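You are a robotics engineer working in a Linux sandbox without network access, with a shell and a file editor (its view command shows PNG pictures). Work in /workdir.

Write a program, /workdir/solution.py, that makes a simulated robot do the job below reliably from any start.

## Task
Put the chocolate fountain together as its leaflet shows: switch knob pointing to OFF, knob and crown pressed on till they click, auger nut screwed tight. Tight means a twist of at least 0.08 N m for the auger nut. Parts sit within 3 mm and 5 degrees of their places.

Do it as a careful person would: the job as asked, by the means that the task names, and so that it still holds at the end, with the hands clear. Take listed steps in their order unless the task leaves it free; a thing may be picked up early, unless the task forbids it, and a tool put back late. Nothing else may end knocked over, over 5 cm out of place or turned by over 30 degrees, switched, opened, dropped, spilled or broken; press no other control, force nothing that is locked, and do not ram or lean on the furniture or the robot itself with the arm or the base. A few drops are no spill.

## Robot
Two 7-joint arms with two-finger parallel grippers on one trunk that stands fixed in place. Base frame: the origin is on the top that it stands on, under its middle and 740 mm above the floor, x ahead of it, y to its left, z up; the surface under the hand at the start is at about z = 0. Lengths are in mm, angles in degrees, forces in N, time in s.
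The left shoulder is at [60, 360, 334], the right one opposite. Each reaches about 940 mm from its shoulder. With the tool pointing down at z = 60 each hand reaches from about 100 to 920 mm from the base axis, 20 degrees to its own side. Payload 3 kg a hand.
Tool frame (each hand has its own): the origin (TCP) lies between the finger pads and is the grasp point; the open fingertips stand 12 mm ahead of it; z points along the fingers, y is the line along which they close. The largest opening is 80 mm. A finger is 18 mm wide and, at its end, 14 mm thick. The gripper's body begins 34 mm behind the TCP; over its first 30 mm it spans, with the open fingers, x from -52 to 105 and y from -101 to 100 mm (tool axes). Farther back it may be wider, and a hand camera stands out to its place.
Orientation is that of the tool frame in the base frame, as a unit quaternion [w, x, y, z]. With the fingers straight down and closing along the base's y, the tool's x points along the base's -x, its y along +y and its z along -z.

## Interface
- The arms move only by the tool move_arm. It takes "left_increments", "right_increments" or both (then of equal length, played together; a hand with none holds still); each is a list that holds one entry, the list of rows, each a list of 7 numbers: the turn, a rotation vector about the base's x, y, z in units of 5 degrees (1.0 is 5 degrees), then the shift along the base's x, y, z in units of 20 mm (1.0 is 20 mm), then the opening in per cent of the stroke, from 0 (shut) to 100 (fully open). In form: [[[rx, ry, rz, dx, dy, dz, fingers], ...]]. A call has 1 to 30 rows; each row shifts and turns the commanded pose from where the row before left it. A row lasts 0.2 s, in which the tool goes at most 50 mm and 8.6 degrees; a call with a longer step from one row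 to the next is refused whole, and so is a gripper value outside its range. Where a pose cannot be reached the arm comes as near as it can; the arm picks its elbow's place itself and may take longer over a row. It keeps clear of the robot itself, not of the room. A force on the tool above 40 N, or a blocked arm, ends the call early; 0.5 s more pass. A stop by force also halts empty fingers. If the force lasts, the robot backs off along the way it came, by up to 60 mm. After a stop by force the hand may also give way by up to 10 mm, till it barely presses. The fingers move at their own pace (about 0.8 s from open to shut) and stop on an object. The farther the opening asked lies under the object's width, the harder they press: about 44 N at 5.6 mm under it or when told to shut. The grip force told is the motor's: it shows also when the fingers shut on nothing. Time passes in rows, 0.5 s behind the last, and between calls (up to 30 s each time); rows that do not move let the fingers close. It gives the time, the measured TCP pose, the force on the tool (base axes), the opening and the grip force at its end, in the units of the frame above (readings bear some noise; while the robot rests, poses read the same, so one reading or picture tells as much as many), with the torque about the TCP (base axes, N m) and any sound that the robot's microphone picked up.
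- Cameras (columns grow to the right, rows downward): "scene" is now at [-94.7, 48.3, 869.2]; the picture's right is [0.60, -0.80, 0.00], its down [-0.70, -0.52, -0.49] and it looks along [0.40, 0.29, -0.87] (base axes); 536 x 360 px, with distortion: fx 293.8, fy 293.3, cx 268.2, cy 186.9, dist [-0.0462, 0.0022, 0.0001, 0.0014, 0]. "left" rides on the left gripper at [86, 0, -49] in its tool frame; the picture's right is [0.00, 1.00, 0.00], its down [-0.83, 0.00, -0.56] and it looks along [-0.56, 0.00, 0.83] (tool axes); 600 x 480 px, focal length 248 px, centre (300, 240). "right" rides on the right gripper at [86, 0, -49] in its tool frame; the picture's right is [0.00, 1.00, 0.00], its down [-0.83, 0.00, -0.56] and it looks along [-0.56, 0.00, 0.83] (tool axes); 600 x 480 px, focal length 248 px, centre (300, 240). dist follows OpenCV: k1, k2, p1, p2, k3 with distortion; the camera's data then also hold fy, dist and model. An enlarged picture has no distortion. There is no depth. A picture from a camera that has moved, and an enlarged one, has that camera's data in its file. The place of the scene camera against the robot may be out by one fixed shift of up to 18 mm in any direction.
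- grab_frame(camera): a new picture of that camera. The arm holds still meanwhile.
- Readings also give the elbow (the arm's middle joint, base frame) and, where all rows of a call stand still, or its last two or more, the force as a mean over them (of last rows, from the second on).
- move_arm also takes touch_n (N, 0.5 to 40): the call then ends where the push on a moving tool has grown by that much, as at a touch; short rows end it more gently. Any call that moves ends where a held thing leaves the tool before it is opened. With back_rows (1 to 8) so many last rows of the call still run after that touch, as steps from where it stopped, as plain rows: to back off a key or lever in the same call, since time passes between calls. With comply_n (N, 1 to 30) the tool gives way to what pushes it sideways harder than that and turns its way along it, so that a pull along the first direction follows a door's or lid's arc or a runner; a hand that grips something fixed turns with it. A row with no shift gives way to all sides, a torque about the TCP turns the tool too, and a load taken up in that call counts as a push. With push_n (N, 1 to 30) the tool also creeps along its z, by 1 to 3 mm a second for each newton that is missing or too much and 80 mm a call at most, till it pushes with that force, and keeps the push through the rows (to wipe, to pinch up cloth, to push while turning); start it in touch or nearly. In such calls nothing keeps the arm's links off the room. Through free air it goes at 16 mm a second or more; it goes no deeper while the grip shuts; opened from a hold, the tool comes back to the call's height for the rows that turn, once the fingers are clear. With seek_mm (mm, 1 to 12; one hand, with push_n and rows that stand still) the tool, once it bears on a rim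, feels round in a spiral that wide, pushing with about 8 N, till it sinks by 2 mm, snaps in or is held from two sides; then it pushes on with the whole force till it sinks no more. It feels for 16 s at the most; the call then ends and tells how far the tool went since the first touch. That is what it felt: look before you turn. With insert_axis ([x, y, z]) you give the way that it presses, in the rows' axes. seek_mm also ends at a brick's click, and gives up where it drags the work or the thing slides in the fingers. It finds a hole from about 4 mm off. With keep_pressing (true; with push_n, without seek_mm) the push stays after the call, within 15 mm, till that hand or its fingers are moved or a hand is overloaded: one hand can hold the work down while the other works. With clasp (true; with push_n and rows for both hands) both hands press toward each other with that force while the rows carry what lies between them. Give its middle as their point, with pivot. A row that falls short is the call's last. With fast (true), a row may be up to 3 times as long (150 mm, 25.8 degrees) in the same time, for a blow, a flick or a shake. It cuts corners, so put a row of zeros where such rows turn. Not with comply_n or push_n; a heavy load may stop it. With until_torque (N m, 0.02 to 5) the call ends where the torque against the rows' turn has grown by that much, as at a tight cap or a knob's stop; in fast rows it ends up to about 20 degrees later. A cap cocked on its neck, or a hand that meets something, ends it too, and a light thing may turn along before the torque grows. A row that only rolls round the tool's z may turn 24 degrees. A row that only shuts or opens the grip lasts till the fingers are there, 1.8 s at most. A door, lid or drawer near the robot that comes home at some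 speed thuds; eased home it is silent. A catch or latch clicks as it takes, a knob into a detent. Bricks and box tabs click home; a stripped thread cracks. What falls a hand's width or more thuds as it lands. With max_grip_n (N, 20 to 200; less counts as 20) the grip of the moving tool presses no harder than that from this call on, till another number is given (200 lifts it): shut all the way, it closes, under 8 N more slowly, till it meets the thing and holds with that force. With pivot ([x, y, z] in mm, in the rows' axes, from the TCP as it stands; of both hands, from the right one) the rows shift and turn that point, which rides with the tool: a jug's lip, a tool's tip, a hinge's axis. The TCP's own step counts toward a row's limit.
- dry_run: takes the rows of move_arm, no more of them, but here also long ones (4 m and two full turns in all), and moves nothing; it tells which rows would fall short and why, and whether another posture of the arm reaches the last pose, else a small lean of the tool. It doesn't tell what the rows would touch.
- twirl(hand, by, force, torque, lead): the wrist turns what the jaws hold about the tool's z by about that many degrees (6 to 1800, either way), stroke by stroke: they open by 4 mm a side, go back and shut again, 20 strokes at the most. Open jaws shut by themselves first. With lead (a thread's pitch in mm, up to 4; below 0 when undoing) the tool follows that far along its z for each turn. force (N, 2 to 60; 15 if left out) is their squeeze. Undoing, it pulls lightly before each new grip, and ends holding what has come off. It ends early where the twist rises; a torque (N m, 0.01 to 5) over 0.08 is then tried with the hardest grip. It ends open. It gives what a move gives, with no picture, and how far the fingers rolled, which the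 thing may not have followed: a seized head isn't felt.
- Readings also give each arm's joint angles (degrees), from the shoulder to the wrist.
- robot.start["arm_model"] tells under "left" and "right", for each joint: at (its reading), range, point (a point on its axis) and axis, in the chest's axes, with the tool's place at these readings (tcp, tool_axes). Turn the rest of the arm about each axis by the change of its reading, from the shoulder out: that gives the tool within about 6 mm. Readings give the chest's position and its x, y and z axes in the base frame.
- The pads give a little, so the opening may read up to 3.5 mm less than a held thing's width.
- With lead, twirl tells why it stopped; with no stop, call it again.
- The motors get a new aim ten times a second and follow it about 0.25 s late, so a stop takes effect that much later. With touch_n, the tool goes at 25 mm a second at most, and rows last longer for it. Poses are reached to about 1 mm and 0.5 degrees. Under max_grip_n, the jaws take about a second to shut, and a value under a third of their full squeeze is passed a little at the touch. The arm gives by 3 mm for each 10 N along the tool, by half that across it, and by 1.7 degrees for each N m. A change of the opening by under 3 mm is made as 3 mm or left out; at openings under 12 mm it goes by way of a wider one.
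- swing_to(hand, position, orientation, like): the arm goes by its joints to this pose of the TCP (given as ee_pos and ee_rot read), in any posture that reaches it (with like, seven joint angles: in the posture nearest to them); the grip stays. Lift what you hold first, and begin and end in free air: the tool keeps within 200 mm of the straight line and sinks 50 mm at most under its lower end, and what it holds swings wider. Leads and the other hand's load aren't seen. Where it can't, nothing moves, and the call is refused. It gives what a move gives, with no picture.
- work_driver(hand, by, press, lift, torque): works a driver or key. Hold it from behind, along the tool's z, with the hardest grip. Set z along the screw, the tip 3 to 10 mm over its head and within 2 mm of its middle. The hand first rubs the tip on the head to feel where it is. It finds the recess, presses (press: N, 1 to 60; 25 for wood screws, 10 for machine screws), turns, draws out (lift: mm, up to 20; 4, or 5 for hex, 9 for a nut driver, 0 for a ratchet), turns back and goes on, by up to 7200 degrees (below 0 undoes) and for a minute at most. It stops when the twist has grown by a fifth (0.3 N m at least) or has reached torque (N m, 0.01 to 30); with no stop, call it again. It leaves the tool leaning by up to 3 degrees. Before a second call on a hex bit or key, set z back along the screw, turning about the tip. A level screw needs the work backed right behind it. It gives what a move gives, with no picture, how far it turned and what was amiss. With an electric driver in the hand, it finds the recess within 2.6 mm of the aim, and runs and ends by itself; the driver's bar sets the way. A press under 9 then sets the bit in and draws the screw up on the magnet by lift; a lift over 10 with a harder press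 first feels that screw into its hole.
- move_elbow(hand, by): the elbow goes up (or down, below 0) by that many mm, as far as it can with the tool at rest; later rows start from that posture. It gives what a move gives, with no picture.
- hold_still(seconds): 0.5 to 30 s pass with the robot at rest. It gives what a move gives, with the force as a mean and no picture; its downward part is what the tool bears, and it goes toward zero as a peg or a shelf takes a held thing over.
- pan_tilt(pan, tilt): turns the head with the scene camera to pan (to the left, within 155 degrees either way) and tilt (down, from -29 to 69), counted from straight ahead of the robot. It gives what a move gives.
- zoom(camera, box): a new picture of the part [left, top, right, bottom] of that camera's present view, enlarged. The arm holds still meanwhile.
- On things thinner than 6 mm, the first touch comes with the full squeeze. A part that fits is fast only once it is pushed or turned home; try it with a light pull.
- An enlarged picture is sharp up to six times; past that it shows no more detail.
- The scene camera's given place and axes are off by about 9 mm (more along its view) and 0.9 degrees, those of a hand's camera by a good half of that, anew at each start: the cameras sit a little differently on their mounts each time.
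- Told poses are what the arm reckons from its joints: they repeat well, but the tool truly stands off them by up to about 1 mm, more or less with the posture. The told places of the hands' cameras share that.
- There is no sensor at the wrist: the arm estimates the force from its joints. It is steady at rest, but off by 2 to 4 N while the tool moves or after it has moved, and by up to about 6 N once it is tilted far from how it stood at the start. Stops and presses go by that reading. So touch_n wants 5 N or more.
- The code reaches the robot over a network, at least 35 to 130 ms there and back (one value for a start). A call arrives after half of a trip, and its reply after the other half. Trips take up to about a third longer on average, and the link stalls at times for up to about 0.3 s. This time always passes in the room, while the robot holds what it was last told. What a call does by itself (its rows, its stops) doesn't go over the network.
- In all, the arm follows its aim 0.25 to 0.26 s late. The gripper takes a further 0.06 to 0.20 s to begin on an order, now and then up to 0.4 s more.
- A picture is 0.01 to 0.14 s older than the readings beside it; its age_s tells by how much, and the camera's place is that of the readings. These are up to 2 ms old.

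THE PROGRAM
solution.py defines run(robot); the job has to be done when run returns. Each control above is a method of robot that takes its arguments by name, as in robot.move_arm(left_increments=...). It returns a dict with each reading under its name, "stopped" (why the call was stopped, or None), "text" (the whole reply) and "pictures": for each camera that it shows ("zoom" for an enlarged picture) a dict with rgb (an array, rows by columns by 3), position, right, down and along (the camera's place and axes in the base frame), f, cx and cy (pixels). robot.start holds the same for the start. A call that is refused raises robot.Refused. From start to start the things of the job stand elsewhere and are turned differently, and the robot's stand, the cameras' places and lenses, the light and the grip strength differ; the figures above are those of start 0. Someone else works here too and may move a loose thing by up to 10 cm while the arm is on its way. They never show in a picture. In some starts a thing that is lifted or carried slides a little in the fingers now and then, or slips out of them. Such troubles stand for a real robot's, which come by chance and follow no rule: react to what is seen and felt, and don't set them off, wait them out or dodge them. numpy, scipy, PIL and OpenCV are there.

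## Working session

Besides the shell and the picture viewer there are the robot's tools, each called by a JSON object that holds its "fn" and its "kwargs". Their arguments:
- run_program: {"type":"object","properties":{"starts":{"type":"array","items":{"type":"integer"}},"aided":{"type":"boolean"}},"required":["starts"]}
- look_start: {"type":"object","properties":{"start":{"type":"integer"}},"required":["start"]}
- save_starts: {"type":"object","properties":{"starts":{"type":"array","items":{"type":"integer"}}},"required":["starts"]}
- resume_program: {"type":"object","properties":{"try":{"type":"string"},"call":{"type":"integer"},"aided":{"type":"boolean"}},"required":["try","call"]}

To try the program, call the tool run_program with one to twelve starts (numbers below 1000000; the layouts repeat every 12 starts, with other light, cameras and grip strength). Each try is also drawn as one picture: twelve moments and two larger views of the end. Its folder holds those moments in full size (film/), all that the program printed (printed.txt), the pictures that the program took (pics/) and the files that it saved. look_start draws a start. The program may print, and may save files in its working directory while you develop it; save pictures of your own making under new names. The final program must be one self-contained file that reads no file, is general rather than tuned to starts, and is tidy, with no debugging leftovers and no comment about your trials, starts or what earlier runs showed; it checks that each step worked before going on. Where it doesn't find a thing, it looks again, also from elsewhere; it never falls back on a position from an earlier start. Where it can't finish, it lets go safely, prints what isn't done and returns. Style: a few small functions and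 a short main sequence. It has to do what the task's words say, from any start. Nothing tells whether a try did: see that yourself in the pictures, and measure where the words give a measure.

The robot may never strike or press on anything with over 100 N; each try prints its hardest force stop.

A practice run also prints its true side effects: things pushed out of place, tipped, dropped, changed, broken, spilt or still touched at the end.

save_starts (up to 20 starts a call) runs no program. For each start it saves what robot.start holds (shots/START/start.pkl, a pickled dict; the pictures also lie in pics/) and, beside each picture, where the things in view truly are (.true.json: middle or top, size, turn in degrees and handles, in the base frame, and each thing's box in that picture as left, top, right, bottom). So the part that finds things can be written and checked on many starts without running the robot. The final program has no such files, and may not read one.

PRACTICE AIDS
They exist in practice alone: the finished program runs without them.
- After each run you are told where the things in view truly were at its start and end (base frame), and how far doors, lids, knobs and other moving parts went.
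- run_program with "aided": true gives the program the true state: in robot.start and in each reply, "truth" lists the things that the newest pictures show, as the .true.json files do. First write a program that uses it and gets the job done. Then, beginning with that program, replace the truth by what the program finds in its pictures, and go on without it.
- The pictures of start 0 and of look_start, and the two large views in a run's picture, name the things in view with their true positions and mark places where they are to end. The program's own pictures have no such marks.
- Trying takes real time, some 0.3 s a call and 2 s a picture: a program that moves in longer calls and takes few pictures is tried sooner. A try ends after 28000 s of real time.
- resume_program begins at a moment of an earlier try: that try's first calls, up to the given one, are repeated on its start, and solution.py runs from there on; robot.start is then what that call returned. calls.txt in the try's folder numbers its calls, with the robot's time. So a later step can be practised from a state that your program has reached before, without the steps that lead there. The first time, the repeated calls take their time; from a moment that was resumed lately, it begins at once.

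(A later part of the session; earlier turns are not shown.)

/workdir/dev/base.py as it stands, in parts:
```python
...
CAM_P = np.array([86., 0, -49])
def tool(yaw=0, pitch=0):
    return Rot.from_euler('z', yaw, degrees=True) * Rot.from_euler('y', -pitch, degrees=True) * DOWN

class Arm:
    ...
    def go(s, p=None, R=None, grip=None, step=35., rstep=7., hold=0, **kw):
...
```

View /workdir/v/leaf.png

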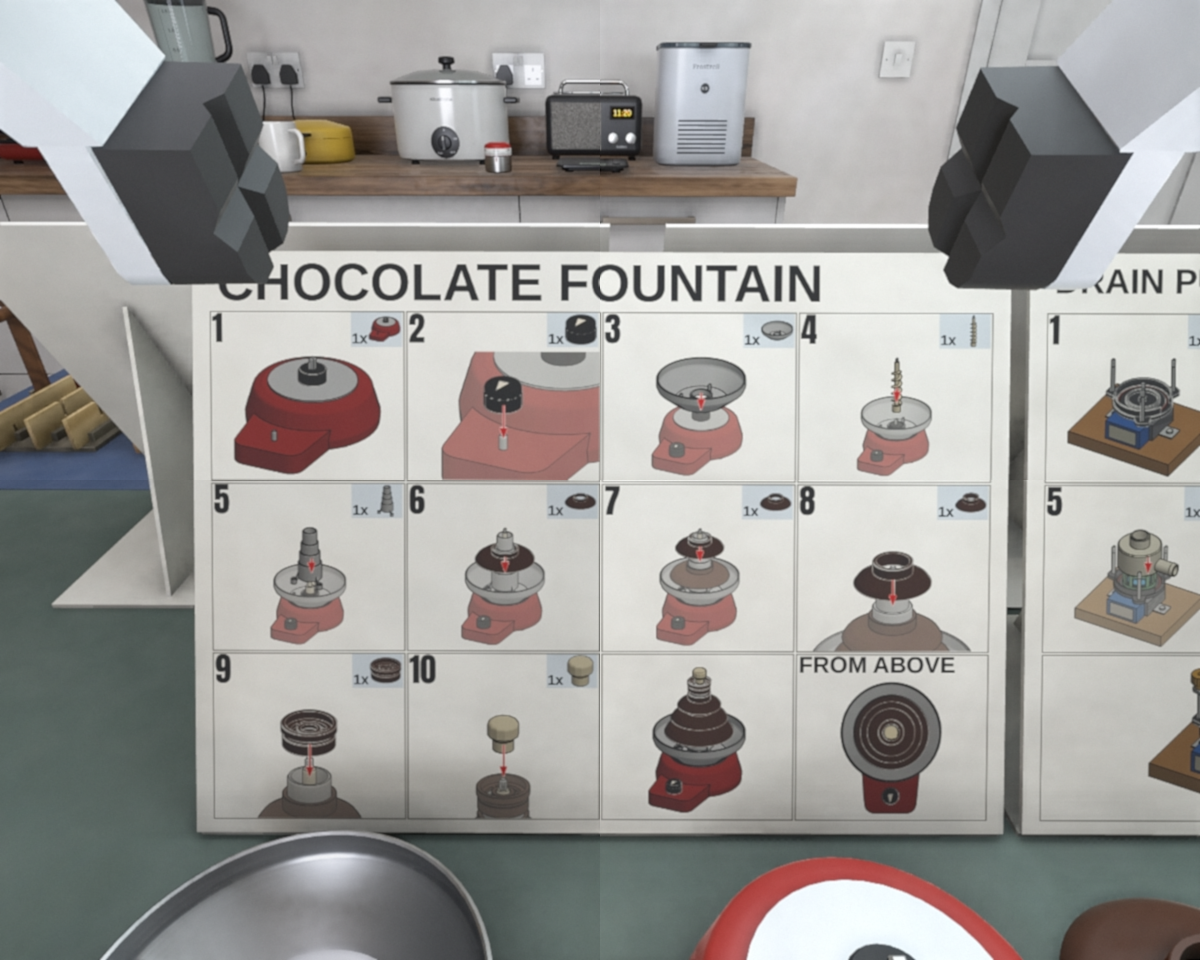

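```bash
cd /workdir; cat >> dev/base.py <<'E'

def project(cam, P):
    d = np.asarray(P, float) - cam['position']
    z = d @ cam['along']
    return np.stack([cam['cx'] + cam['f'] * (d @ cam['right']) / z, cam['cy'] + cam['f'] * (d @ cam['down']) / z], -1)

def cam_of(a):
    M = a.R.as_matrix()
    return dict(position=a.p + M @ CAM_P, right=M @ [0, 1, 0], down=M @ [-0.8263, 0, -0.5632], along=M @ [-0.5632, 0, 0.8263], f=247.8, cx=300., cy=240.)

def zoom_at(a, P, times=6):
    u, v = project(cam_of(a), P)
    w, h = 300 / times, 240 / times
    u = np.clip(u, w, 600 - w); v = np.clip(v, h, 480 - h)
    rep = a.r.zoom(camera=a.side, box=[int(round(x)) for x in (u - w, v - h, u + w, v + h)])
    return rep['pictures']['zoom']

def truth(rep):
    t = rep['truth']
    t = t['things'] if isinstance(t, dict) and 'things' in t else t
    return t
E
cat > dev/e2.py <<'E'
def run(robot):
    a = Arm(robot)
    print(robot.start['truth'])
    rep = a.go([330, 570, 330], tool(0, 25), hold=3)
    # leaflet panels
    for r in range(3):
        for c in range(4):
            u = 100 + (1200 - (310 + 195 * c)) / 3; v = 100 + (960 - (395 + 170 * r)) / 3
            robot.zoom(camera='left', box=[int(u - 40), int(v - 32), int(u + 40), int(v + 32)])
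E
cat dev/base.py dev/e2.py > solution.py
```

```text
(no output)
```

{"fn": "run_program", "kwargs": {"starts": [2], "aided": true}}

```text
start 2: the program ran to its end; ended at 3 s after 13 calls; force stops 0; side effects: none; picture: runs/004_start2/film.png
truly, at the start (base frame, mm): fountain base middle [357.0, 466.0, 40.0], turned -89.0 degrees; steel basin middle [385.0, 690.0, 22.0], turned -65.0 degrees; auger middle [219.0, 636.0, 79.0], turned -93.0 degrees; tower middle [367.0, 831.0, 65.0], turned -39.0 degrees; large tier middle [400.0, 310.0, 13.0], turned -90.0 degrees; medium tier middle [208.0, 315.0, 13.0], turned -103.0 degrees; small tier middle [310.0, 195.0, 12.0], turned -90.0 degrees; switch knob middle [208.0, 216.0, 9.0], turned -46.0 degrees; crown middle [449.0, 161.0, 9.0], turned -75.0 degrees; thumb nut middle [309.0, -76.0, 123.0], turned -90.0 degrees; pump leaflet middle [589.0, 140.0, 133.0], turned -90.0 degrees; thumb nut middle [265.0, 1.0, 123.0], turned -90.0 degrees; clamp ring middle [265.0, -39.0, 116.0], turned -90.0 degrees; pump housing middle [265.0, -67.0, 97.0], turned -90.0 degrees; fountain leaflet middle [589.0, 570.0, 133.0], turned -90.0 degrees; thumb nut middle [221.0, -76.0, 123.0], turned -90.0 degrees
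truly, at the end (base frame, mm): fountain base middle [357.0, 466.0, 40.0], turned -89.0 degrees; steel basin middle [385.0, 690.0, 22.0], turned -65.0 degrees; auger middle [219.0, 636.0, 79.0], turned -93.0 degrees; tower middle [367.0, 831.0, 65.0], turned -39.0 degrees; large tier middle [400.0, 310.0, 13.0], turned -90.0 degrees; medium tier middle [208.0, 315.0, 13.0], turned -103.0 degrees; small tier middle [310.0, 195.0, 12.0], turned -90.0 degrees; switch knob middle [208.0, 216.0, 9.0], turned -46.0 degrees; crown middle [449.0, 161.0, 9.0], turned -75.0 degrees; thumb nut middle [309.0, -76.0, 123.0], turned -90.0 degrees; pump leaflet middle [589.0, 140.0, 133.0], turned -90.0 degrees; thumb nut middle [265.0, 1.0, 123.0], turned -90.0 degrees; clamp ring middle [265.0, -39.0, 116.0], turned -90.0 degrees; pump housing middle [265.0, -67.0, 97.0], turned -90.0 degrees; drying stand middle [219.0, 636.0, 12.0], turned -113.0 degrees; thumb nut middle [221.0, -76.0, 123.0], turned -90.0 degrees
[{'name': 'fountain base', 'centre': [357.0, 466.0, 40.0], 'size': [150.0, 205.0, 80.0], 'yaw': -89.0, 'tilt': 0, 'foot_top_z': [0.0, 80.0]}, {'name': 'steel basin', 'centre': [385.0, 690.0, 22.0], 'size': [160.0, 160.0, 44.0], 'yaw': -65.0, 'tilt': 0, 'foot_top_z': [0.0, 44.0]}, {'name': 'auger', 'centre': [219.0, 636.0, 79.0], 'size': [24.0, 24.0, 134.0], 'yaw': -93.0, 'tilt': 0, 'foot_top_z': [12.0, 146.0]}, {'name': 'tower', 'centre': [367.0, 831.0, 65.0], 'size': [75.0, 69.0, 130.0], 'yaw': -39.0, 'tilt': 0, 'foot_top_z': [0.0, 130.0]}, {'name': 'large tier', 'centre': [400.0, 310.0, 13.0], 'size': [120.0, 120.0, 26.0], 'yaw': -90.0, 'tilt': 0, 'foot_top_z': [0.0, 26.0]}, {'name': 'medium tier', 'centre': [208.0, 315.0, 13.0], 'size': [98.0, 98.0, 25.0], 'yaw':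 -103.0, 'tilt': 0, 'foot_top_z': [0.0, 25.0]}, {'name': 'small tier', 'centre': [310.0, 195.0, 12.0], 'size': [76.0, 76.0, 24.0], 'yaw': -90.0, 'tilt': 0, 'foot_top_z': [0.0, 24.0]}, {'name': 'switch knob', 'centre': [208.0, 216.0, 9.0], 'size': [28.0, 28.0, 17.0], 'yaw': -46.0, 'tilt': 0, 'foot_top_z': [0.0, 17.0]}, {'name': 'crown', 'centre': [449.0, 161.0, 9.0], 'size': [41.0, 41.0, 18.0], 'yaw': -75.0, 'tilt': 0, 'foot_top_z': [0.0, 18.0]}, {'name': 'thumb nut', 'centre': [309.0, -76.0, 123.0], 'size': [24.0, 24.0, 21.0], 'yaw': -90.0, 'tilt': 0, 'foot_top_z': [113.0, 134.0]}, {'name': 'pump leaflet', 'centre': [589.0, 140.0, 133.0], 'size': [420.0, 193.0, 265.0], 'yaw': -90.0, 'tilt': 0, 'foot_top_z': [0.0, 265.0]}, {'name': 'thumb nut', 'centre': [265.0, 1.0, 123.0], 'size': [24.0, 24.0, 21.0], 'yaw': -90.0, 'tilt': 0, 'foot_top_z': [113.0, 134.0]}, {'name': 'clamp ring', 'centre': [265.0, -39.0, 116.0], 'size': [97.0, 108.0, 15.0], 'yaw': -90.0, 'tilt': 0, 'foot_top_z': [109.0, 124.0]}, {'name': 'pump housing', 'centre': [265.0, -67.0, 97.0], 'size': [108.0, 75.0, 61.0], 'yaw': -90.0, 'tilt': 0, 'foot_top_z': [66.0, 127.0]}, {'name': 'fountain leaflet', 'centre': [589.0, 570.0, 133.0], 'size': [420.0, 193.0, 265.0], 'yaw': -90.0, 'tilt': 0, 'foot_top_z': [0.0, 265.0]}, {'name': 'thumb nut', 'centre': [221.0, -76.0, 123.0], 'size': [24.0, 24.0, 21.0], 'yaw': -90.0, 'tilt': 0, 'foot_top_z': [113.0, 134.0]}]
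```

```bash
cd /workdir; cat > dev/mont.py <<'E'
import sys
from PIL import Image, ImageDraw
def mont(files, out, cols=3, rot=0, scale=1.0, label=True):
    ims=[Image.open(f).convert('RGB') for f in files]
    w=int(max(i.width for i in ims)*scale); h=int(max(i.height for i in ims)*scale)
    rows=(len(ims)+cols-1)//cols
    W=Image.new('RGB',(w*cols,h*rows))
    for k,(f,i) in enumerate(zip(files,ims)):
        if rot: i=i.rotate(rot)
        if scale!=1: i=i.resize((int(i.width*scale),int(i.height*scale)),Image.LANCZOS)
        if label: ImageDraw.Draw(i).text((3,3),'/'.join(f.split('/')[-3:]).replace('/pics','')[:40],fill=(255,255,0))
        W.paste(i,(w*(k%cols),h*(k//cols)))
    W.save(out)
if __name__=='__main__':
    out,cols,rot,scale=sys.argv[1],int(sys.argv[2]),int(sys.argv[3]),float(sys.argv[4])
    mont(sys.argv[5:],out,cols,rot,scale)
E
python3 dev/mont.py v/m.png 4 180 0.8 runs/004_start2/pics/*zoom.png
```

```text
(no output)
```

View /workdir/v/m.png

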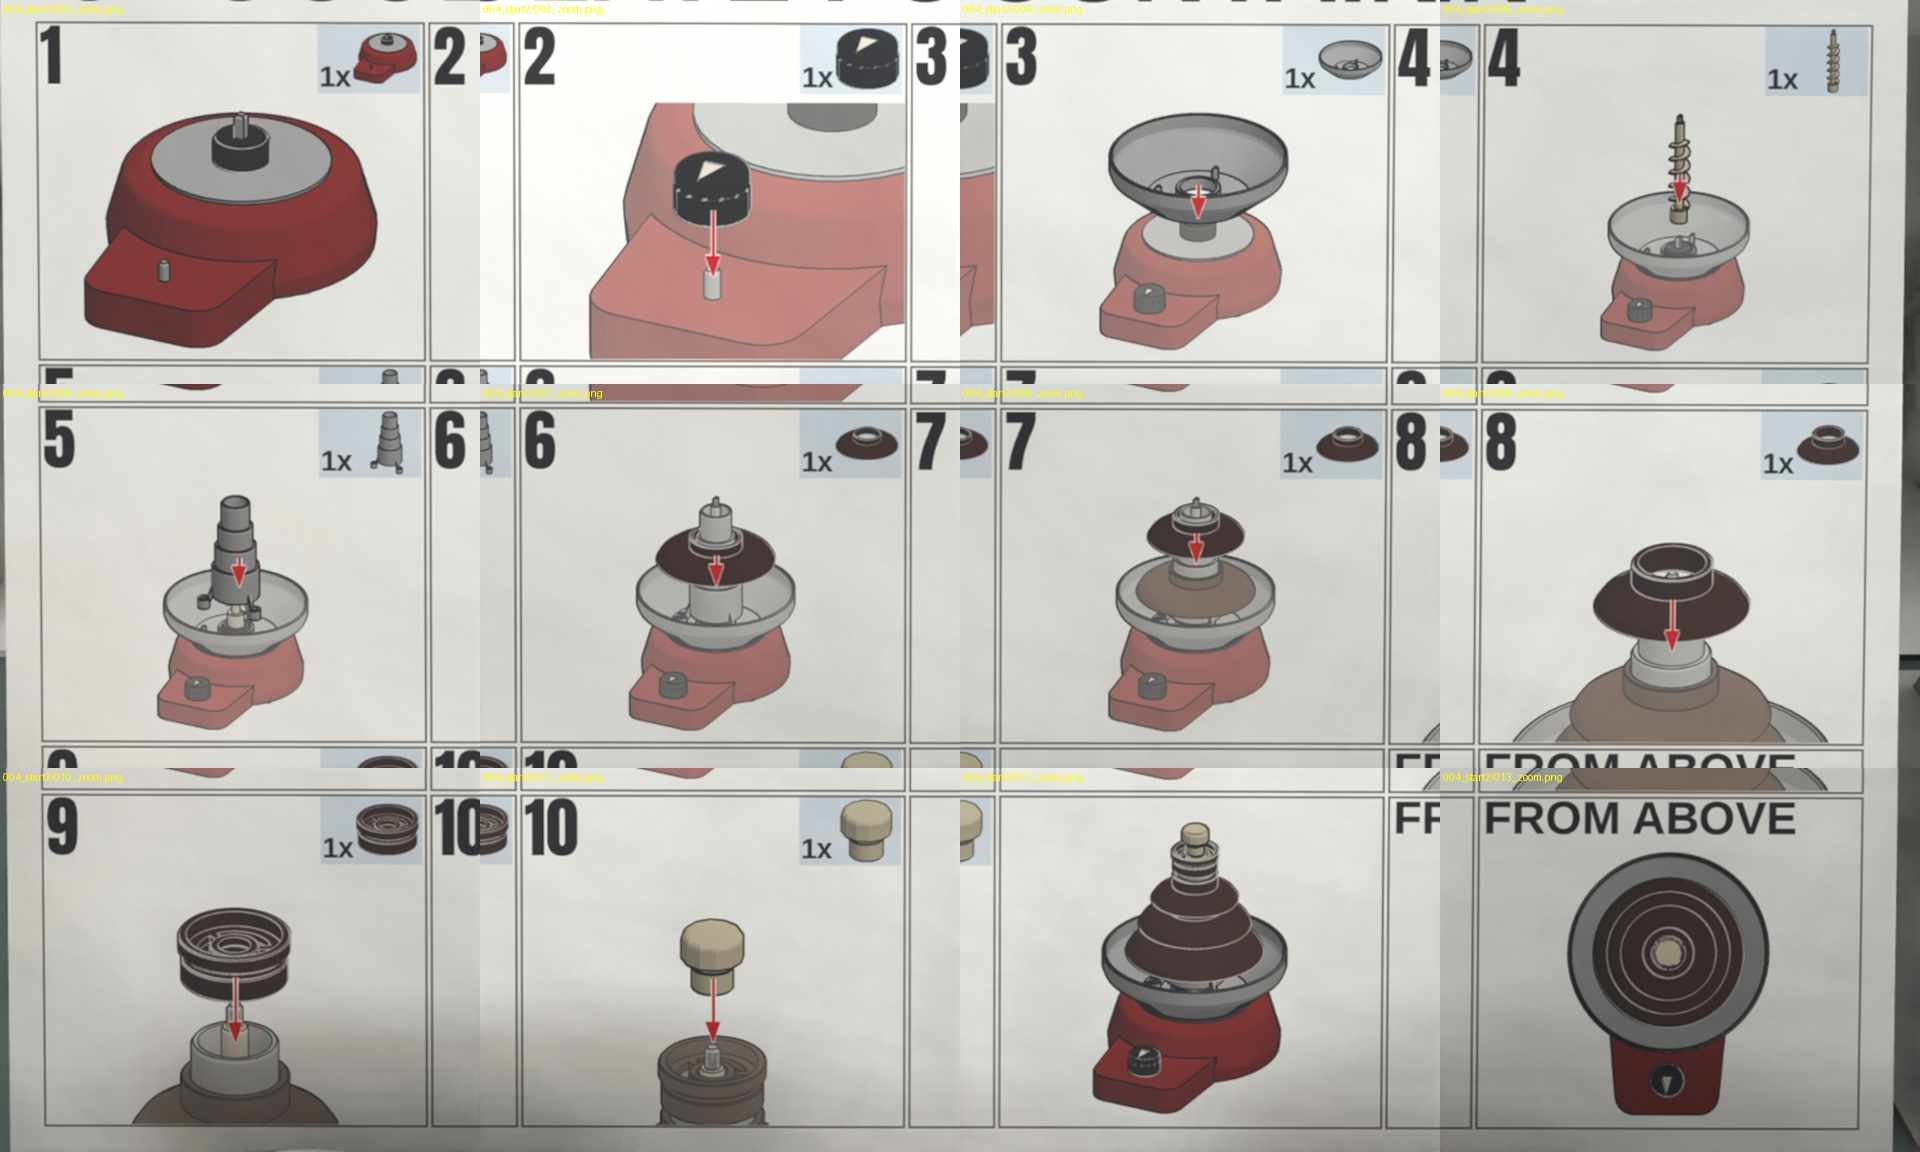

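```bash
cd /workdir; cat > dev/e3.py <<'E'
def dry(a, p, R):
    d = np.array(p, float) - a.p
    rv = np.degrees((R * a.R.inv()).as_rotvec())
    rep = a.r.dry_run(**{a.side + '_increments': [[[*map(float, rv / 5), *map(float, d / 20), 100.]]]})
    return rep['text']

def run(robot):
    a = Arm(robot)
    T = {t['name']: t for t in robot.start['truth']}
    bx, by, _ = T['fountain base']['centre']
    def view(P, h, yaws, times=3, pitch=0):
        for yaw in yaws:
            rep = a.go([P[0], P[1], P[2] + h], tool(yaw, pitch), hold=3)
            print(P, yaw, a.p, rep['stopped'], rep['left_joint angles'])
            zoom_at(a, P, times)
    view([bx + 27, by, 70], 70, [0, 60], 4)
    view([bx - 70, by, 40], 70, [60, 0, -60], 6)
    a.go(a.p + [0, 0, 150])
    a.go([385, 690, 260], tool(0))
    view([385, 690, 10], 80, [0, -60], 2.5)
    a.go(a.p + [0, 0, 150])
    view([367, 831, 70], 150, [0, 60], 3)
    view([219, 636, 80], 160, [60, 0], 3)
    view([219, 636, 140], 50, [0], 6)
    a.go([400, 310, 250], tool(0))
    view([400, 310, 15], 90, [0], 2)
    view([310, 195, 15], 80, [0], 3)
    view([449, 161, 10], 70, [0], 5)
    a.go(a.p + [0, 0, 100])
    for p in [[208, 216, 12], [100, 240, 12], [168, 284, 12], [195, 337, 20], [185, 471, 20], [154, 492, 20], [116, 635, 110]]:
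        for yaw in [-90, -45, 0, 45, 90, 179]:
            print(p, yaw, dry(a, p, tool(yaw)))
E
cat dev/base.py dev/e3.py > solution.py
```

```text
(no output)
```

{"fn": "run_program", "kwargs": {"starts": [2], "aided": true}}

```text
start 2: the program ran to its end; ended at 50 s after 77 calls; force stops 0; side effects: none; picture: runs/005_start2/film.png
truly, at the start (base frame, mm): fountain base middle [357.0, 466.0, 40.0], turned -89.0 degrees; steel basin middle [385.0, 690.0, 22.0], turned -65.0 degrees; auger middle [219.0, 636.0, 79.0], turned -93.0 degrees; tower middle [367.0, 831.0, 65.0], turned -39.0 degrees; large tier middle [400.0, 310.0, 13.0], turned -90.0 degrees; medium tier middle [208.0, 315.0, 13.0], turned -103.0 degrees; small tier middle [310.0, 195.0, 12.0], turned -90.0 degrees; switch knob middle [208.0, 216.0, 9.0], turned -46.0 degrees; crown middle [449.0, 161.0, 9.0], turned -75.0 degrees; thumb nut middle [309.0, -76.0, 123.0], turned -90.0 degrees; pump leaflet middle [589.0, 140.0, 133.0], turned -90.0 degrees; thumb nut middle [265.0, 1.0, 123.0], turned -90.0 degrees; clamp ring middle [265.0, -39.0, 116.0], turned -90.0 degrees; pump housing middle [265.0, -67.0, 97.0], turned -90.0 degrees; fountain leaflet middle [589.0, 570.0, 133.0], turned -90.0 degrees; thumb nut middle [221.0, -76.0, 123.0], turned -90.0 degrees
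truly, at the end (base frame, mm): fountain base middle [357.0, 466.0, 40.0], turned -89.0 degrees; steel basin middle [385.0, 690.0, 22.0], turned -65.0 degrees; auger middle [219.0, 636.0, 79.0], turned -93.0 degrees; tower middle [367.0, 831.0, 65.0], turned -39.0 degrees; large tier middle [400.0, 310.0, 13.0], turned -90.0 degrees; medium tier middle [208.0, 315.0, 13.0], turned -103.0 degrees; small tier middle [310.0, 195.0, 12.0], turned -90.0 degrees; crown middle [449.0, 161.0, 9.0], turned -75.0 degrees; pump leaflet middle [589.0, 140.0, 133.0], turned -90.0 degrees; thumb nut middle [265.0, 1.0, 123.0], turned -90.0 degrees; scrap tray middle [255.0, 100.0, 11.0], turned -90.0 degrees; thumb nut middle [309.0, -76.0, 123.0], turned -90.0 degrees; clamp ring middle [265.0, -39.0, 116.0], turned -90.0 degrees; pump housing middle [265.0, -67.0, 97.0], turned -90.0 degrees; pump motor middle [265.0, -50.0, 61.0], turned -90.0 degrees; thumb nut middle [221.0, -76.0, 123.0], turned -90.0 degrees
egrees; another posture of the arm reaches the last pose)
[154, 492, 20] -45 left hand would fall short: row 1 (row 1: joint 4 at its end (1 is at the shoulder); short by 257.0 mm and 25.0 degrees; no clear posture reaches the last pose from here; it does with the tool turned by [-21.0, 21.0, 0.0] degrees about the base axes)
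[154, 492, 20] 0 left hand would fall short: row 1 (row 1: joint 4 at its end (1 is at the shoulder); short by 257.0 mm and 0.0 degrees; no clear posture reaches the last pose from here; it does with the tool turned by [-30.0, 0.0, 0.0] degrees about the base axes)
[154, 492, 20] 45 left hand would fall short: row 1 (row 1: joint 4 at its end (1 is at the shoulder); short by 257.0 mm and 24.0 degrees; no clear posture reaches the last pose from here; it does with the tool turned by [-30.0, 0.0, 0.0] degrees about the base axes)
[154, 492, 20] 90 left hand would fall short: row 1 (row 1: joint 4 at its end (1 is at the shoulder); short by 256.0 mm and 49.0 degrees; no clear posture reaches the last pose from here; it does with the tool turned by [-11.0, 11.0, 0.0] degrees about the base axes)
[154, 492, 20] 179 left hand would fall short: row 1 (row 1: the arm would meet the robot's body; short by 256.0 mm and 97.0 degrees; no clear posture reaches the last pose from here; it does with the tool turned by [-30.0, 1.0, 0.0] degrees about the base axes)
[116, 635, 110] -90 left hand would fall short: row 1 (row 1: the arm would meet the robot's body; short by 367.0 mm and 57.0 degrees; another posture of the arm reaches the last pose)
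[116, 635, 110] -45 left hand would fall short: row 1 (row 1: the arm would meet the robot's body; short by 367.0 mm and 28.0 degrees; another posture of the arm reaches the last pose)
[116, 635, 110] 0 left hand would fall short: row 1 (row 1: the arm would meet the robot's body; short by 365.0 mm and 0.0 degrees; another posture of the arm reaches the last pose)
[116, 635, 110] 45 left hand would fall short: row 1 (row 1: the arm would meet the robot's body; short by 365.0 mm and 28.0 degrees; another posture of the arm reaches the last pose)
[116, 635, 110] 90 left hand would fall short: row 1 (row 1: the arm would meet the robot's body; short by 365.0 mm and 56.0 degrees; another posture of the arm reaches the last pose)
[116, 635, 110] 179 left hand would fall short: row 1 (row 1: the arm would meet the robot's body; short by 365.0 mm and 112.0 degrees; another posture of the arm reaches the last pose)
```

```bash
cd /workdir; sed 's/left hand would fall short: row 1 (row 1://' runs/005_start2/printed.txt | cut -c1-230 | head -45; ls runs/005_start2/pics/*zoom.png | wc -l; python3 dev/mont.py v/m.png 3 180 1 $(ls runs/005_start2/pics/*zoom.png | head -9)
```

```text
[384.0, 466.0, 70] 0 [384.3 466.4 139.8] None [-18.5, -11.7, 0.5, 166.8, 0.2, 24.9, -18.3]
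[384.0, 466.0, 70] 60 [383.9 465.9 140.3] None [-26.5, -12.1, 9.6, 166.8, 4.4, 25.1, 39.0]
[287.0, 466.0, 40] 60 [296.6 466.4 112.7] None [-80.5, -66.3, 87.5, 173.9, 84.9, 66.5, -13.8]
[287.0, 466.0, 40] 0 [294.3 467.2 110.8] None [-81.2, -81.4, 92.0, 173.8, 91.1, 81.4, -41.5]
[287.0, 466.0, 40] -60 [293.4 468.  110. ] None [-81.6, -79.9, 91.9, 173.7, 90.5, 80.1, -78.6]
[385, 690, 10] 0 [385.1 690.   90.2] None [-144.5, -56.4, 104.8, 137.9, 75.2, 56.2, -93.4]
[385, 690, 10] -60 [384.2 689.7  89.7] None [-146.6, -50.6, 107.1, 138.3, 71.2, 51.3, -151.9]
[367, 831, 70] 0 [367.4 831.3 219.3] None [-163.2, -55.8, 93.7, 117.9, 60.5, 72.3, -95.2]
[367, 831, 70] 60 [368.  830.9 220.4] None [-162.5, -63.5, 90.2, 117.6, 66.2, 77.6, -37.8]
[219, 636, 80] 60 [218.8 635.9 239.2] None [-124.5, -72.6, 64.7, 160.4, 60.5, 82.0, -46.5]
[219, 636, 80] 0 [219.1 635.7 240.3] None [-118.0, -63.0, 60.4, 161.9, 54.5, 72.6, -101.8]
[219, 636, 140] 0 [219.  635.8 189.8] None [-120.4, -58.3, 69.8, 163.9, 61.7, 65.3, -103.8]
[400, 310, 15] 0 [400.7 309.7 105.5] None [-67.9, -59.9, 93.5, 158.7, 81.1, 60.8, -43.4]
[310, 195, 15] 0 [310.  195.6  95.3] None [-35.4, -56.0, 92.9, 166.4, 84.3, 56.3, -19.1]
[449, 161, 10] 0 [449.3 161.4  79.9] None [-69.3, -56.3, 105.0, 142.0, 77.9, 55.2, -22.7]
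[208, 216, 12] -90 every row is in reach
[208, 216, 12] -45  the arm would meet the robot's body; short by 11.0 mm and 2.0 degrees; no clear posture reaches the last pose from here; it does with the tool turned by [0.0, 15.0, 0.0] degrees about the base axes)
[208, 216, 12] 0 every row is in reach
[208, 216, 12] 45 every row is in reach
[208, 216, 12] 90 every row is in reach
[208, 216, 12] 179  joint 7 at its end (1 is at the shoulder); short by 55.0 mm and 34.0 degrees; another posture of the arm reaches the last pose)
[100, 240, 12] -90  joint 4 at its end (1 is at the shoulder); short by 179.0 mm and 41.0 degrees; no clear posture reaches the last pose from here)
[100, 240, 12] -45  joint 4 at its end (1 is at the shoulder); short by 181.0 mm and 21.0 degrees; no clear posture reaches the last pose from here)
[100, 240, 12] 0  joint 4 at its end (1 is at the shoulder); short by 181.0 mm and 0.0 degrees; no clear posture reaches the last pose from here)
[100, 240, 12] 45  joint 4 at its end (1 is at the shoulder); short by 181.0 mm and 21.0 degrees; no clear posture reaches the last pose from here)
[100, 240, 12] 90  joint 4 at its end (1 is at the shoulder); short by 179.0 mm and 41.0 degrees; no clear posture reaches the last pose from here)
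[100, 240, 12] 179  joint 4 at its end (1 is at the shoulder); short by 179.0 mm and 81.0 degrees; no clear posture reaches the last pose from here)
[168, 284, 12] -90  joint 4 at its end (1 is at the shoulder); short by 132.0 mm and 34.0 degrees; no clear posture reaches the last pose from here)
[168, 284, 12] -45  joint 4 at its end (1 is at the shoulder); short by 132.0 mm and 17.0 degrees; no clear posture reaches the last pose from here)
[168, 284, 12] 0  joint 4 at its end (1 is at the shoulder); short by 132.0 mm and 0.0 degrees; no clear posture reaches the last pose from here)
[168, 284, 12] 45  joint 4 at its end (1 is at the shoulder); short by 132.0 mm and 17.0 degrees; no clear posture reaches the last pose from here)
[168, 284, 12] 90  joint 4 at its end (1 is at the shoulder); short by 132.0 mm and 34.0 degrees; no clear posture reaches the last pose from here)
[168, 284, 12] 179  joint 4 at its end (1 is at the shoulder); short by 132.0 mm and 67.0 degrees; no clear posture reaches the last pose from here; it does with the tool turned by [22.0, 21.0, 0.0] degrees about the base axes)
[195, 337, 20] -90  joint 4 at its end (1 is at the shoulder); short by 134.0 mm and 35.0 degrees; no clear posture reaches the last pose from here)
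[195, 337, 20] -45  joint 4 at its end (1 is at the shoulder); short by 134.0 mm and 17.0 degrees; no clear posture reaches the last pose from here; it does with the tool turned by [0.0, 30.0, 0.0] degrees about the base axes)
[195, 337, 20] 0  joint 4 at its end (1 is at the shoulder); short by 133.0 mm and 0.0 degrees; no clear posture reaches the last pose from here)
[195, 337, 20] 45  joint 4 at its end (1 is at the shoulder); short by 133.0 mm and 17.0 degrees; no clear posture reaches the last pose from here)
[195, 337, 20] 90  joint 4 at its end (1 is at the shoulder); short by 133.0 mm and 34.0 degrees; no clear posture reaches the last pose from here)
[195, 337, 20] 179  joint 4 at its end (1 is at the shoulder); short by 133.0 mm and 69.0 degrees; no clear posture reaches the last pose from here; it does with the tool turned by [-21.0, 22.0, 0.0] degrees about the base axes)
[185, 471, 20] -90  the arm would meet the robot's body; short by 213.0 mm and 44.0 degrees; another posture of the arm reaches the last pose)
[185, 471, 20] -45  joint 4 at its end (1 is at the shoulder); short by 213.0 mm and 22.0 degrees; no clear posture reaches the last pose from here; it does with the tool turned by [-21.0, 21.0, 0.0] degrees about the base axes)
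[185, 471, 20] 0  joint 4 at its end (1 is at the shoulder); short by 213.0 mm and 0.0 degrees; another posture of the arm reaches the last pose)
[185, 471, 20] 45  joint 4 at its end (1 is at the shoulder); short by 213.0 mm and 22.0 degrees; no clear posture reaches the last pose from here; it does with the tool turned by [-21.0, 21.0, 0.0] degrees about the base axes)
[185, 471, 20] 90  the arm would meet the robot's body; short by 213.0 mm and 44.0 degrees; no clear posture reaches the last pose from here; it does with the tool turned by [-15.0, 0.0, 0.0] degrees about the base axes)
[185, 471, 20] 179  the arm would meet the robot's body; short by 212.0 mm and 86.0 degrees; no clear posture reaches the last pose from here; it does with the tool turned by [-15.0, 0.0, 0.0] degrees about the base axes)
15
```

View /workdir/v/m.png

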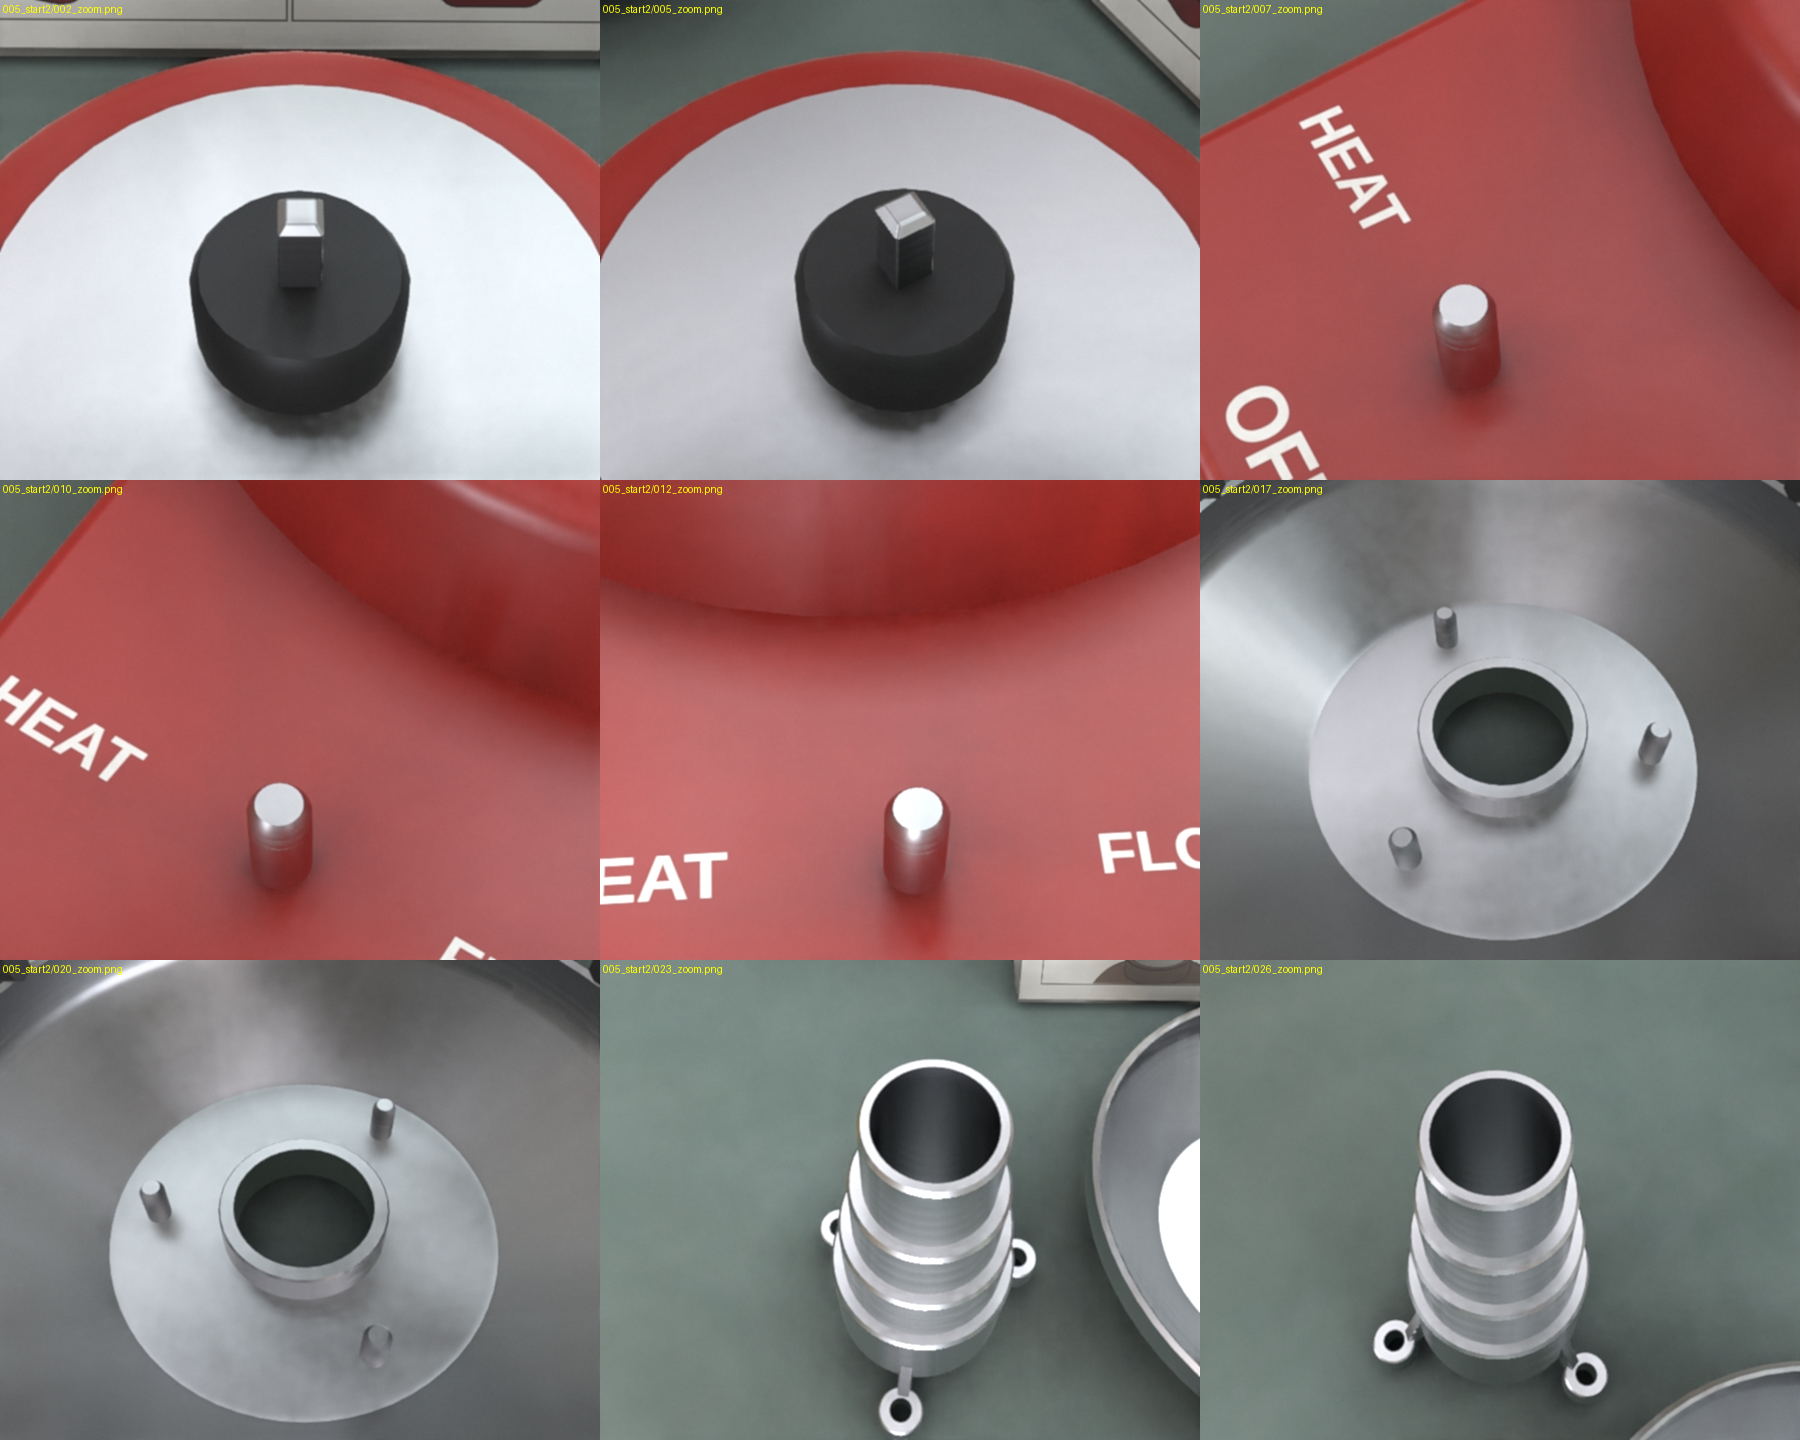

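```bash
cd /workdir; python3 dev/mont.py v/m.png 3 180 1 $(ls runs/005_start2/pics/*zoom.png | tail -6)
```

```text
(no output)
```

View /workdir/v/m.png

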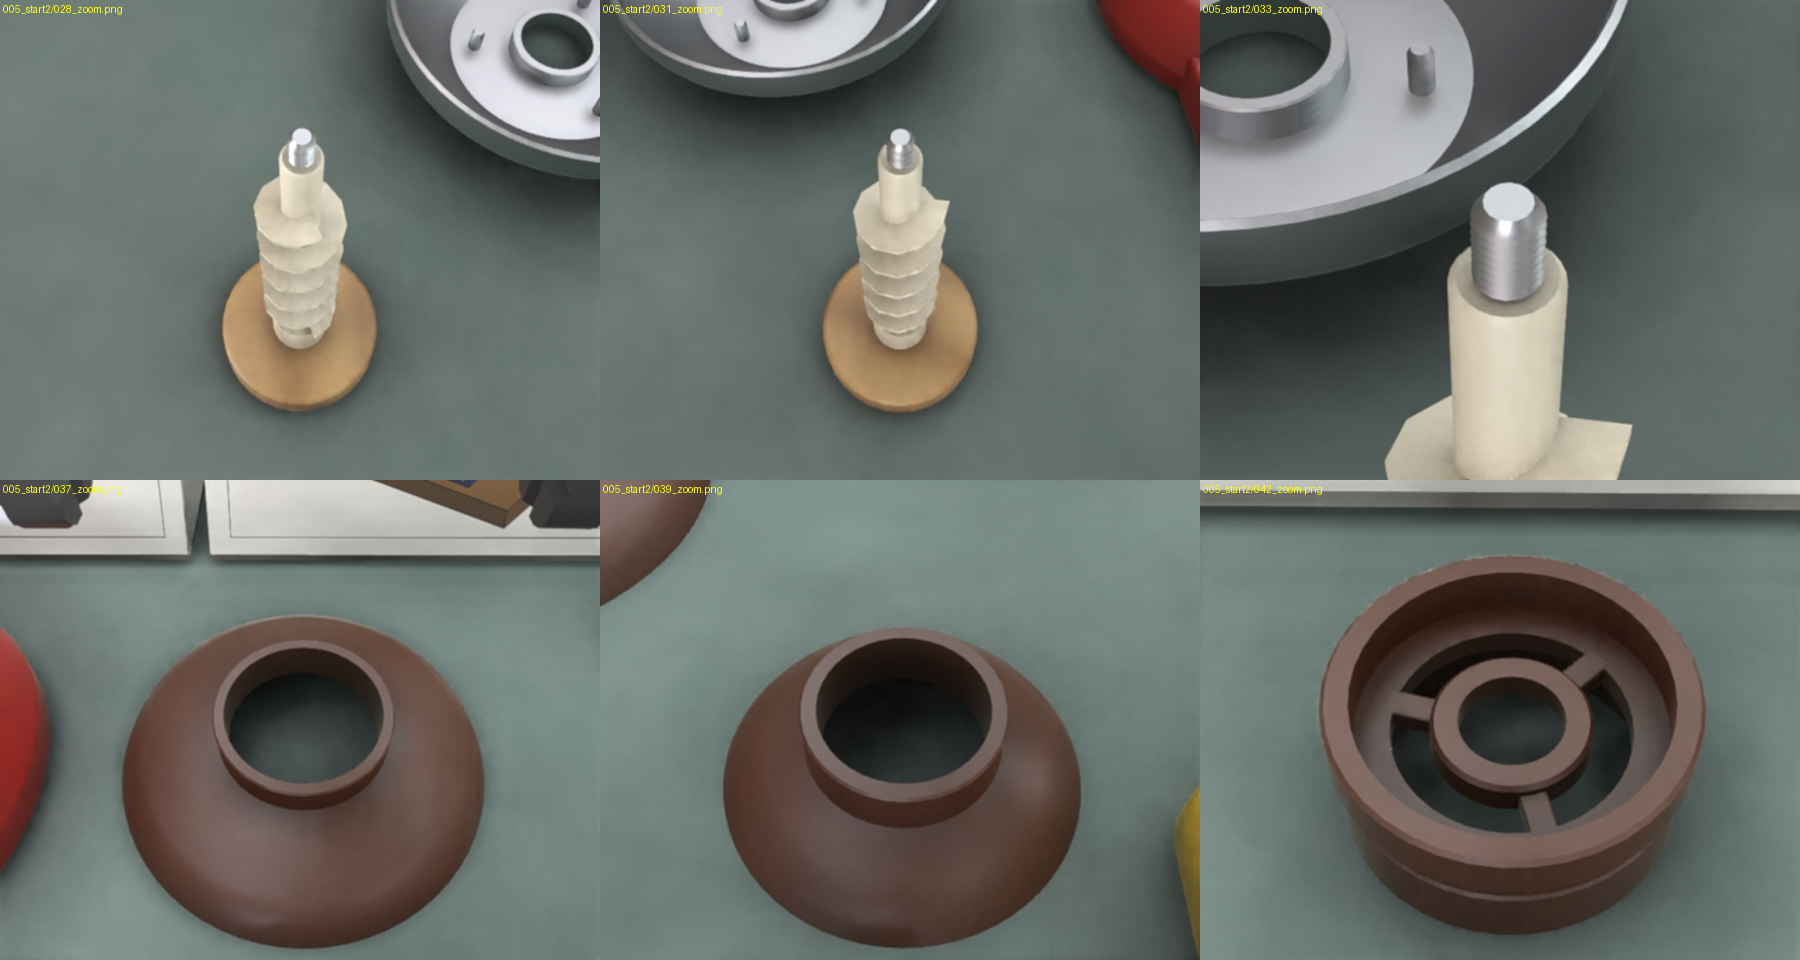

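View /workdir/runs/005_start2/film.png

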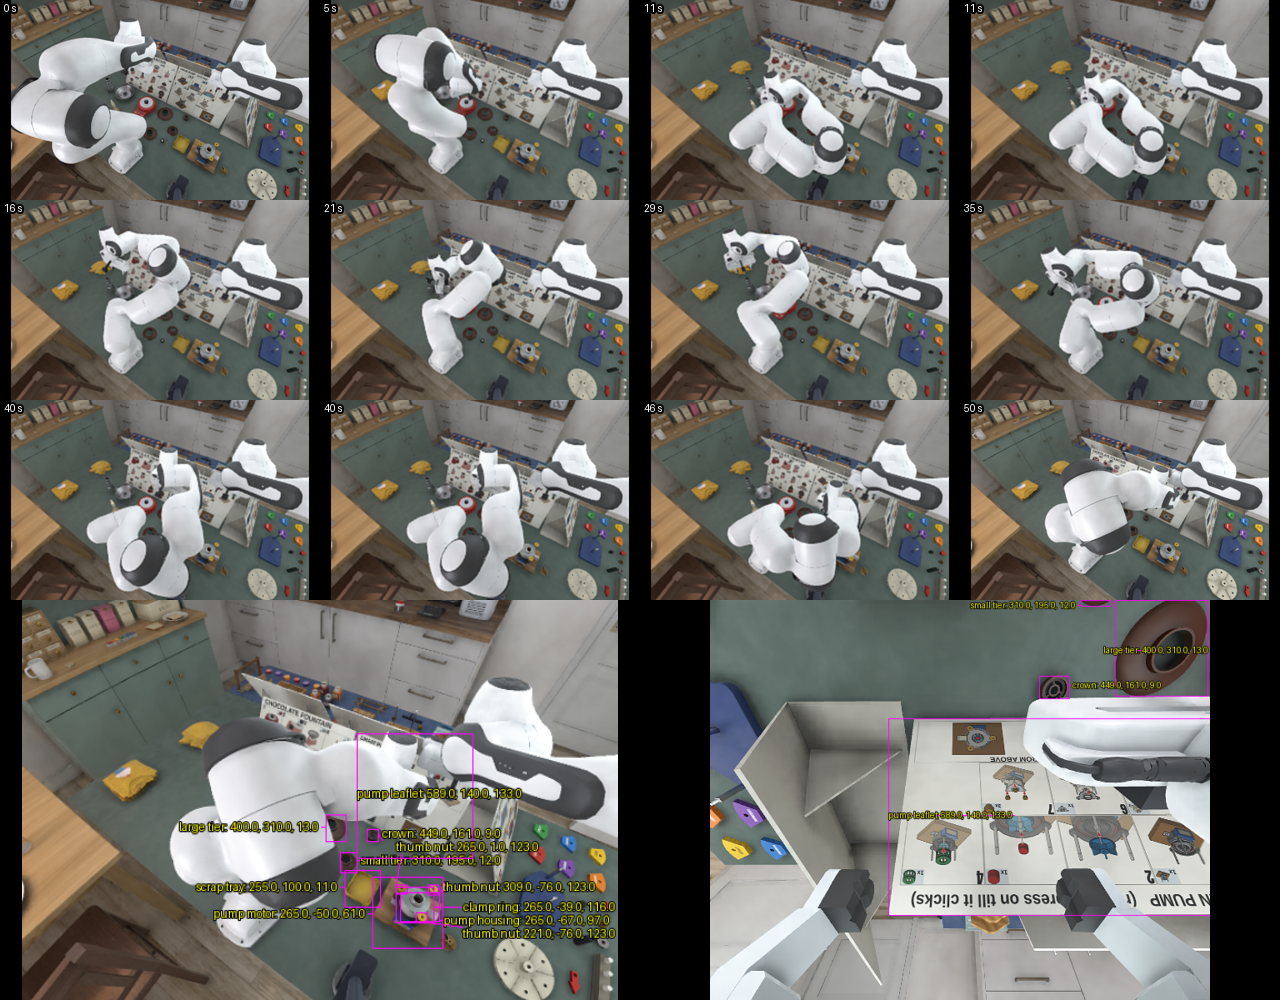

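```bash
cd /workdir; cat > dev/e4.py <<'E'
def aim(a, campos, target, up=(0, 0, 1)):
    """tool pose that puts the camera at campos looking at target; picture's down = up."""
    al = np.array(target, float) - campos; al /= np.linalg.norm(al)
    rt = np.cross(up, al); rt /= np.linalg.norm(rt)
    dn = np.cross(al, rt)
    C = np.array([[0, 1, 0], [-0.8263, 0, -0.5632], [-0.5632, 0, 0.8263]]).T
    M = np.stack([rt, dn, al], 1) @ np.linalg.inv(C)
    R = Rot.from_matrix(M)
    return np.array(campos, float) - R.apply(CAM_P), R

def run(robot):
    a = Arm(robot); b = Arm(robot, 'right')
    a.go([400, 350, 380], tool(90), hold=3)
    p, R = aim(b, np.array([380, -100, 420.]), [400, 350, 400])
    b.go([400, -100, 420], tool(45))
    rep = b.go(p, R, hold=3); print(rep['text'])
    for yaw, g in [(90, 100), (0, 100), (0, 50), (0, 0), (-90, 50)]:
        a.go([400, 350, 380], tool(yaw), grip=g, hold=5)
        zoom_at(b, [400, 350, 430], 3.5)
        print(a.p, a.gap)
        robot.grab_frame(camera='left')
    zoom_at(b, [400, 350, 390], 6)
    a.go([400, 350, 380], tool(0), grip=50, hold=5)
    zoom_at(b, [400, 350, 390], 6)
E
cat dev/base.py dev/e4.py > solution.py
```

```text
(no output)
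```

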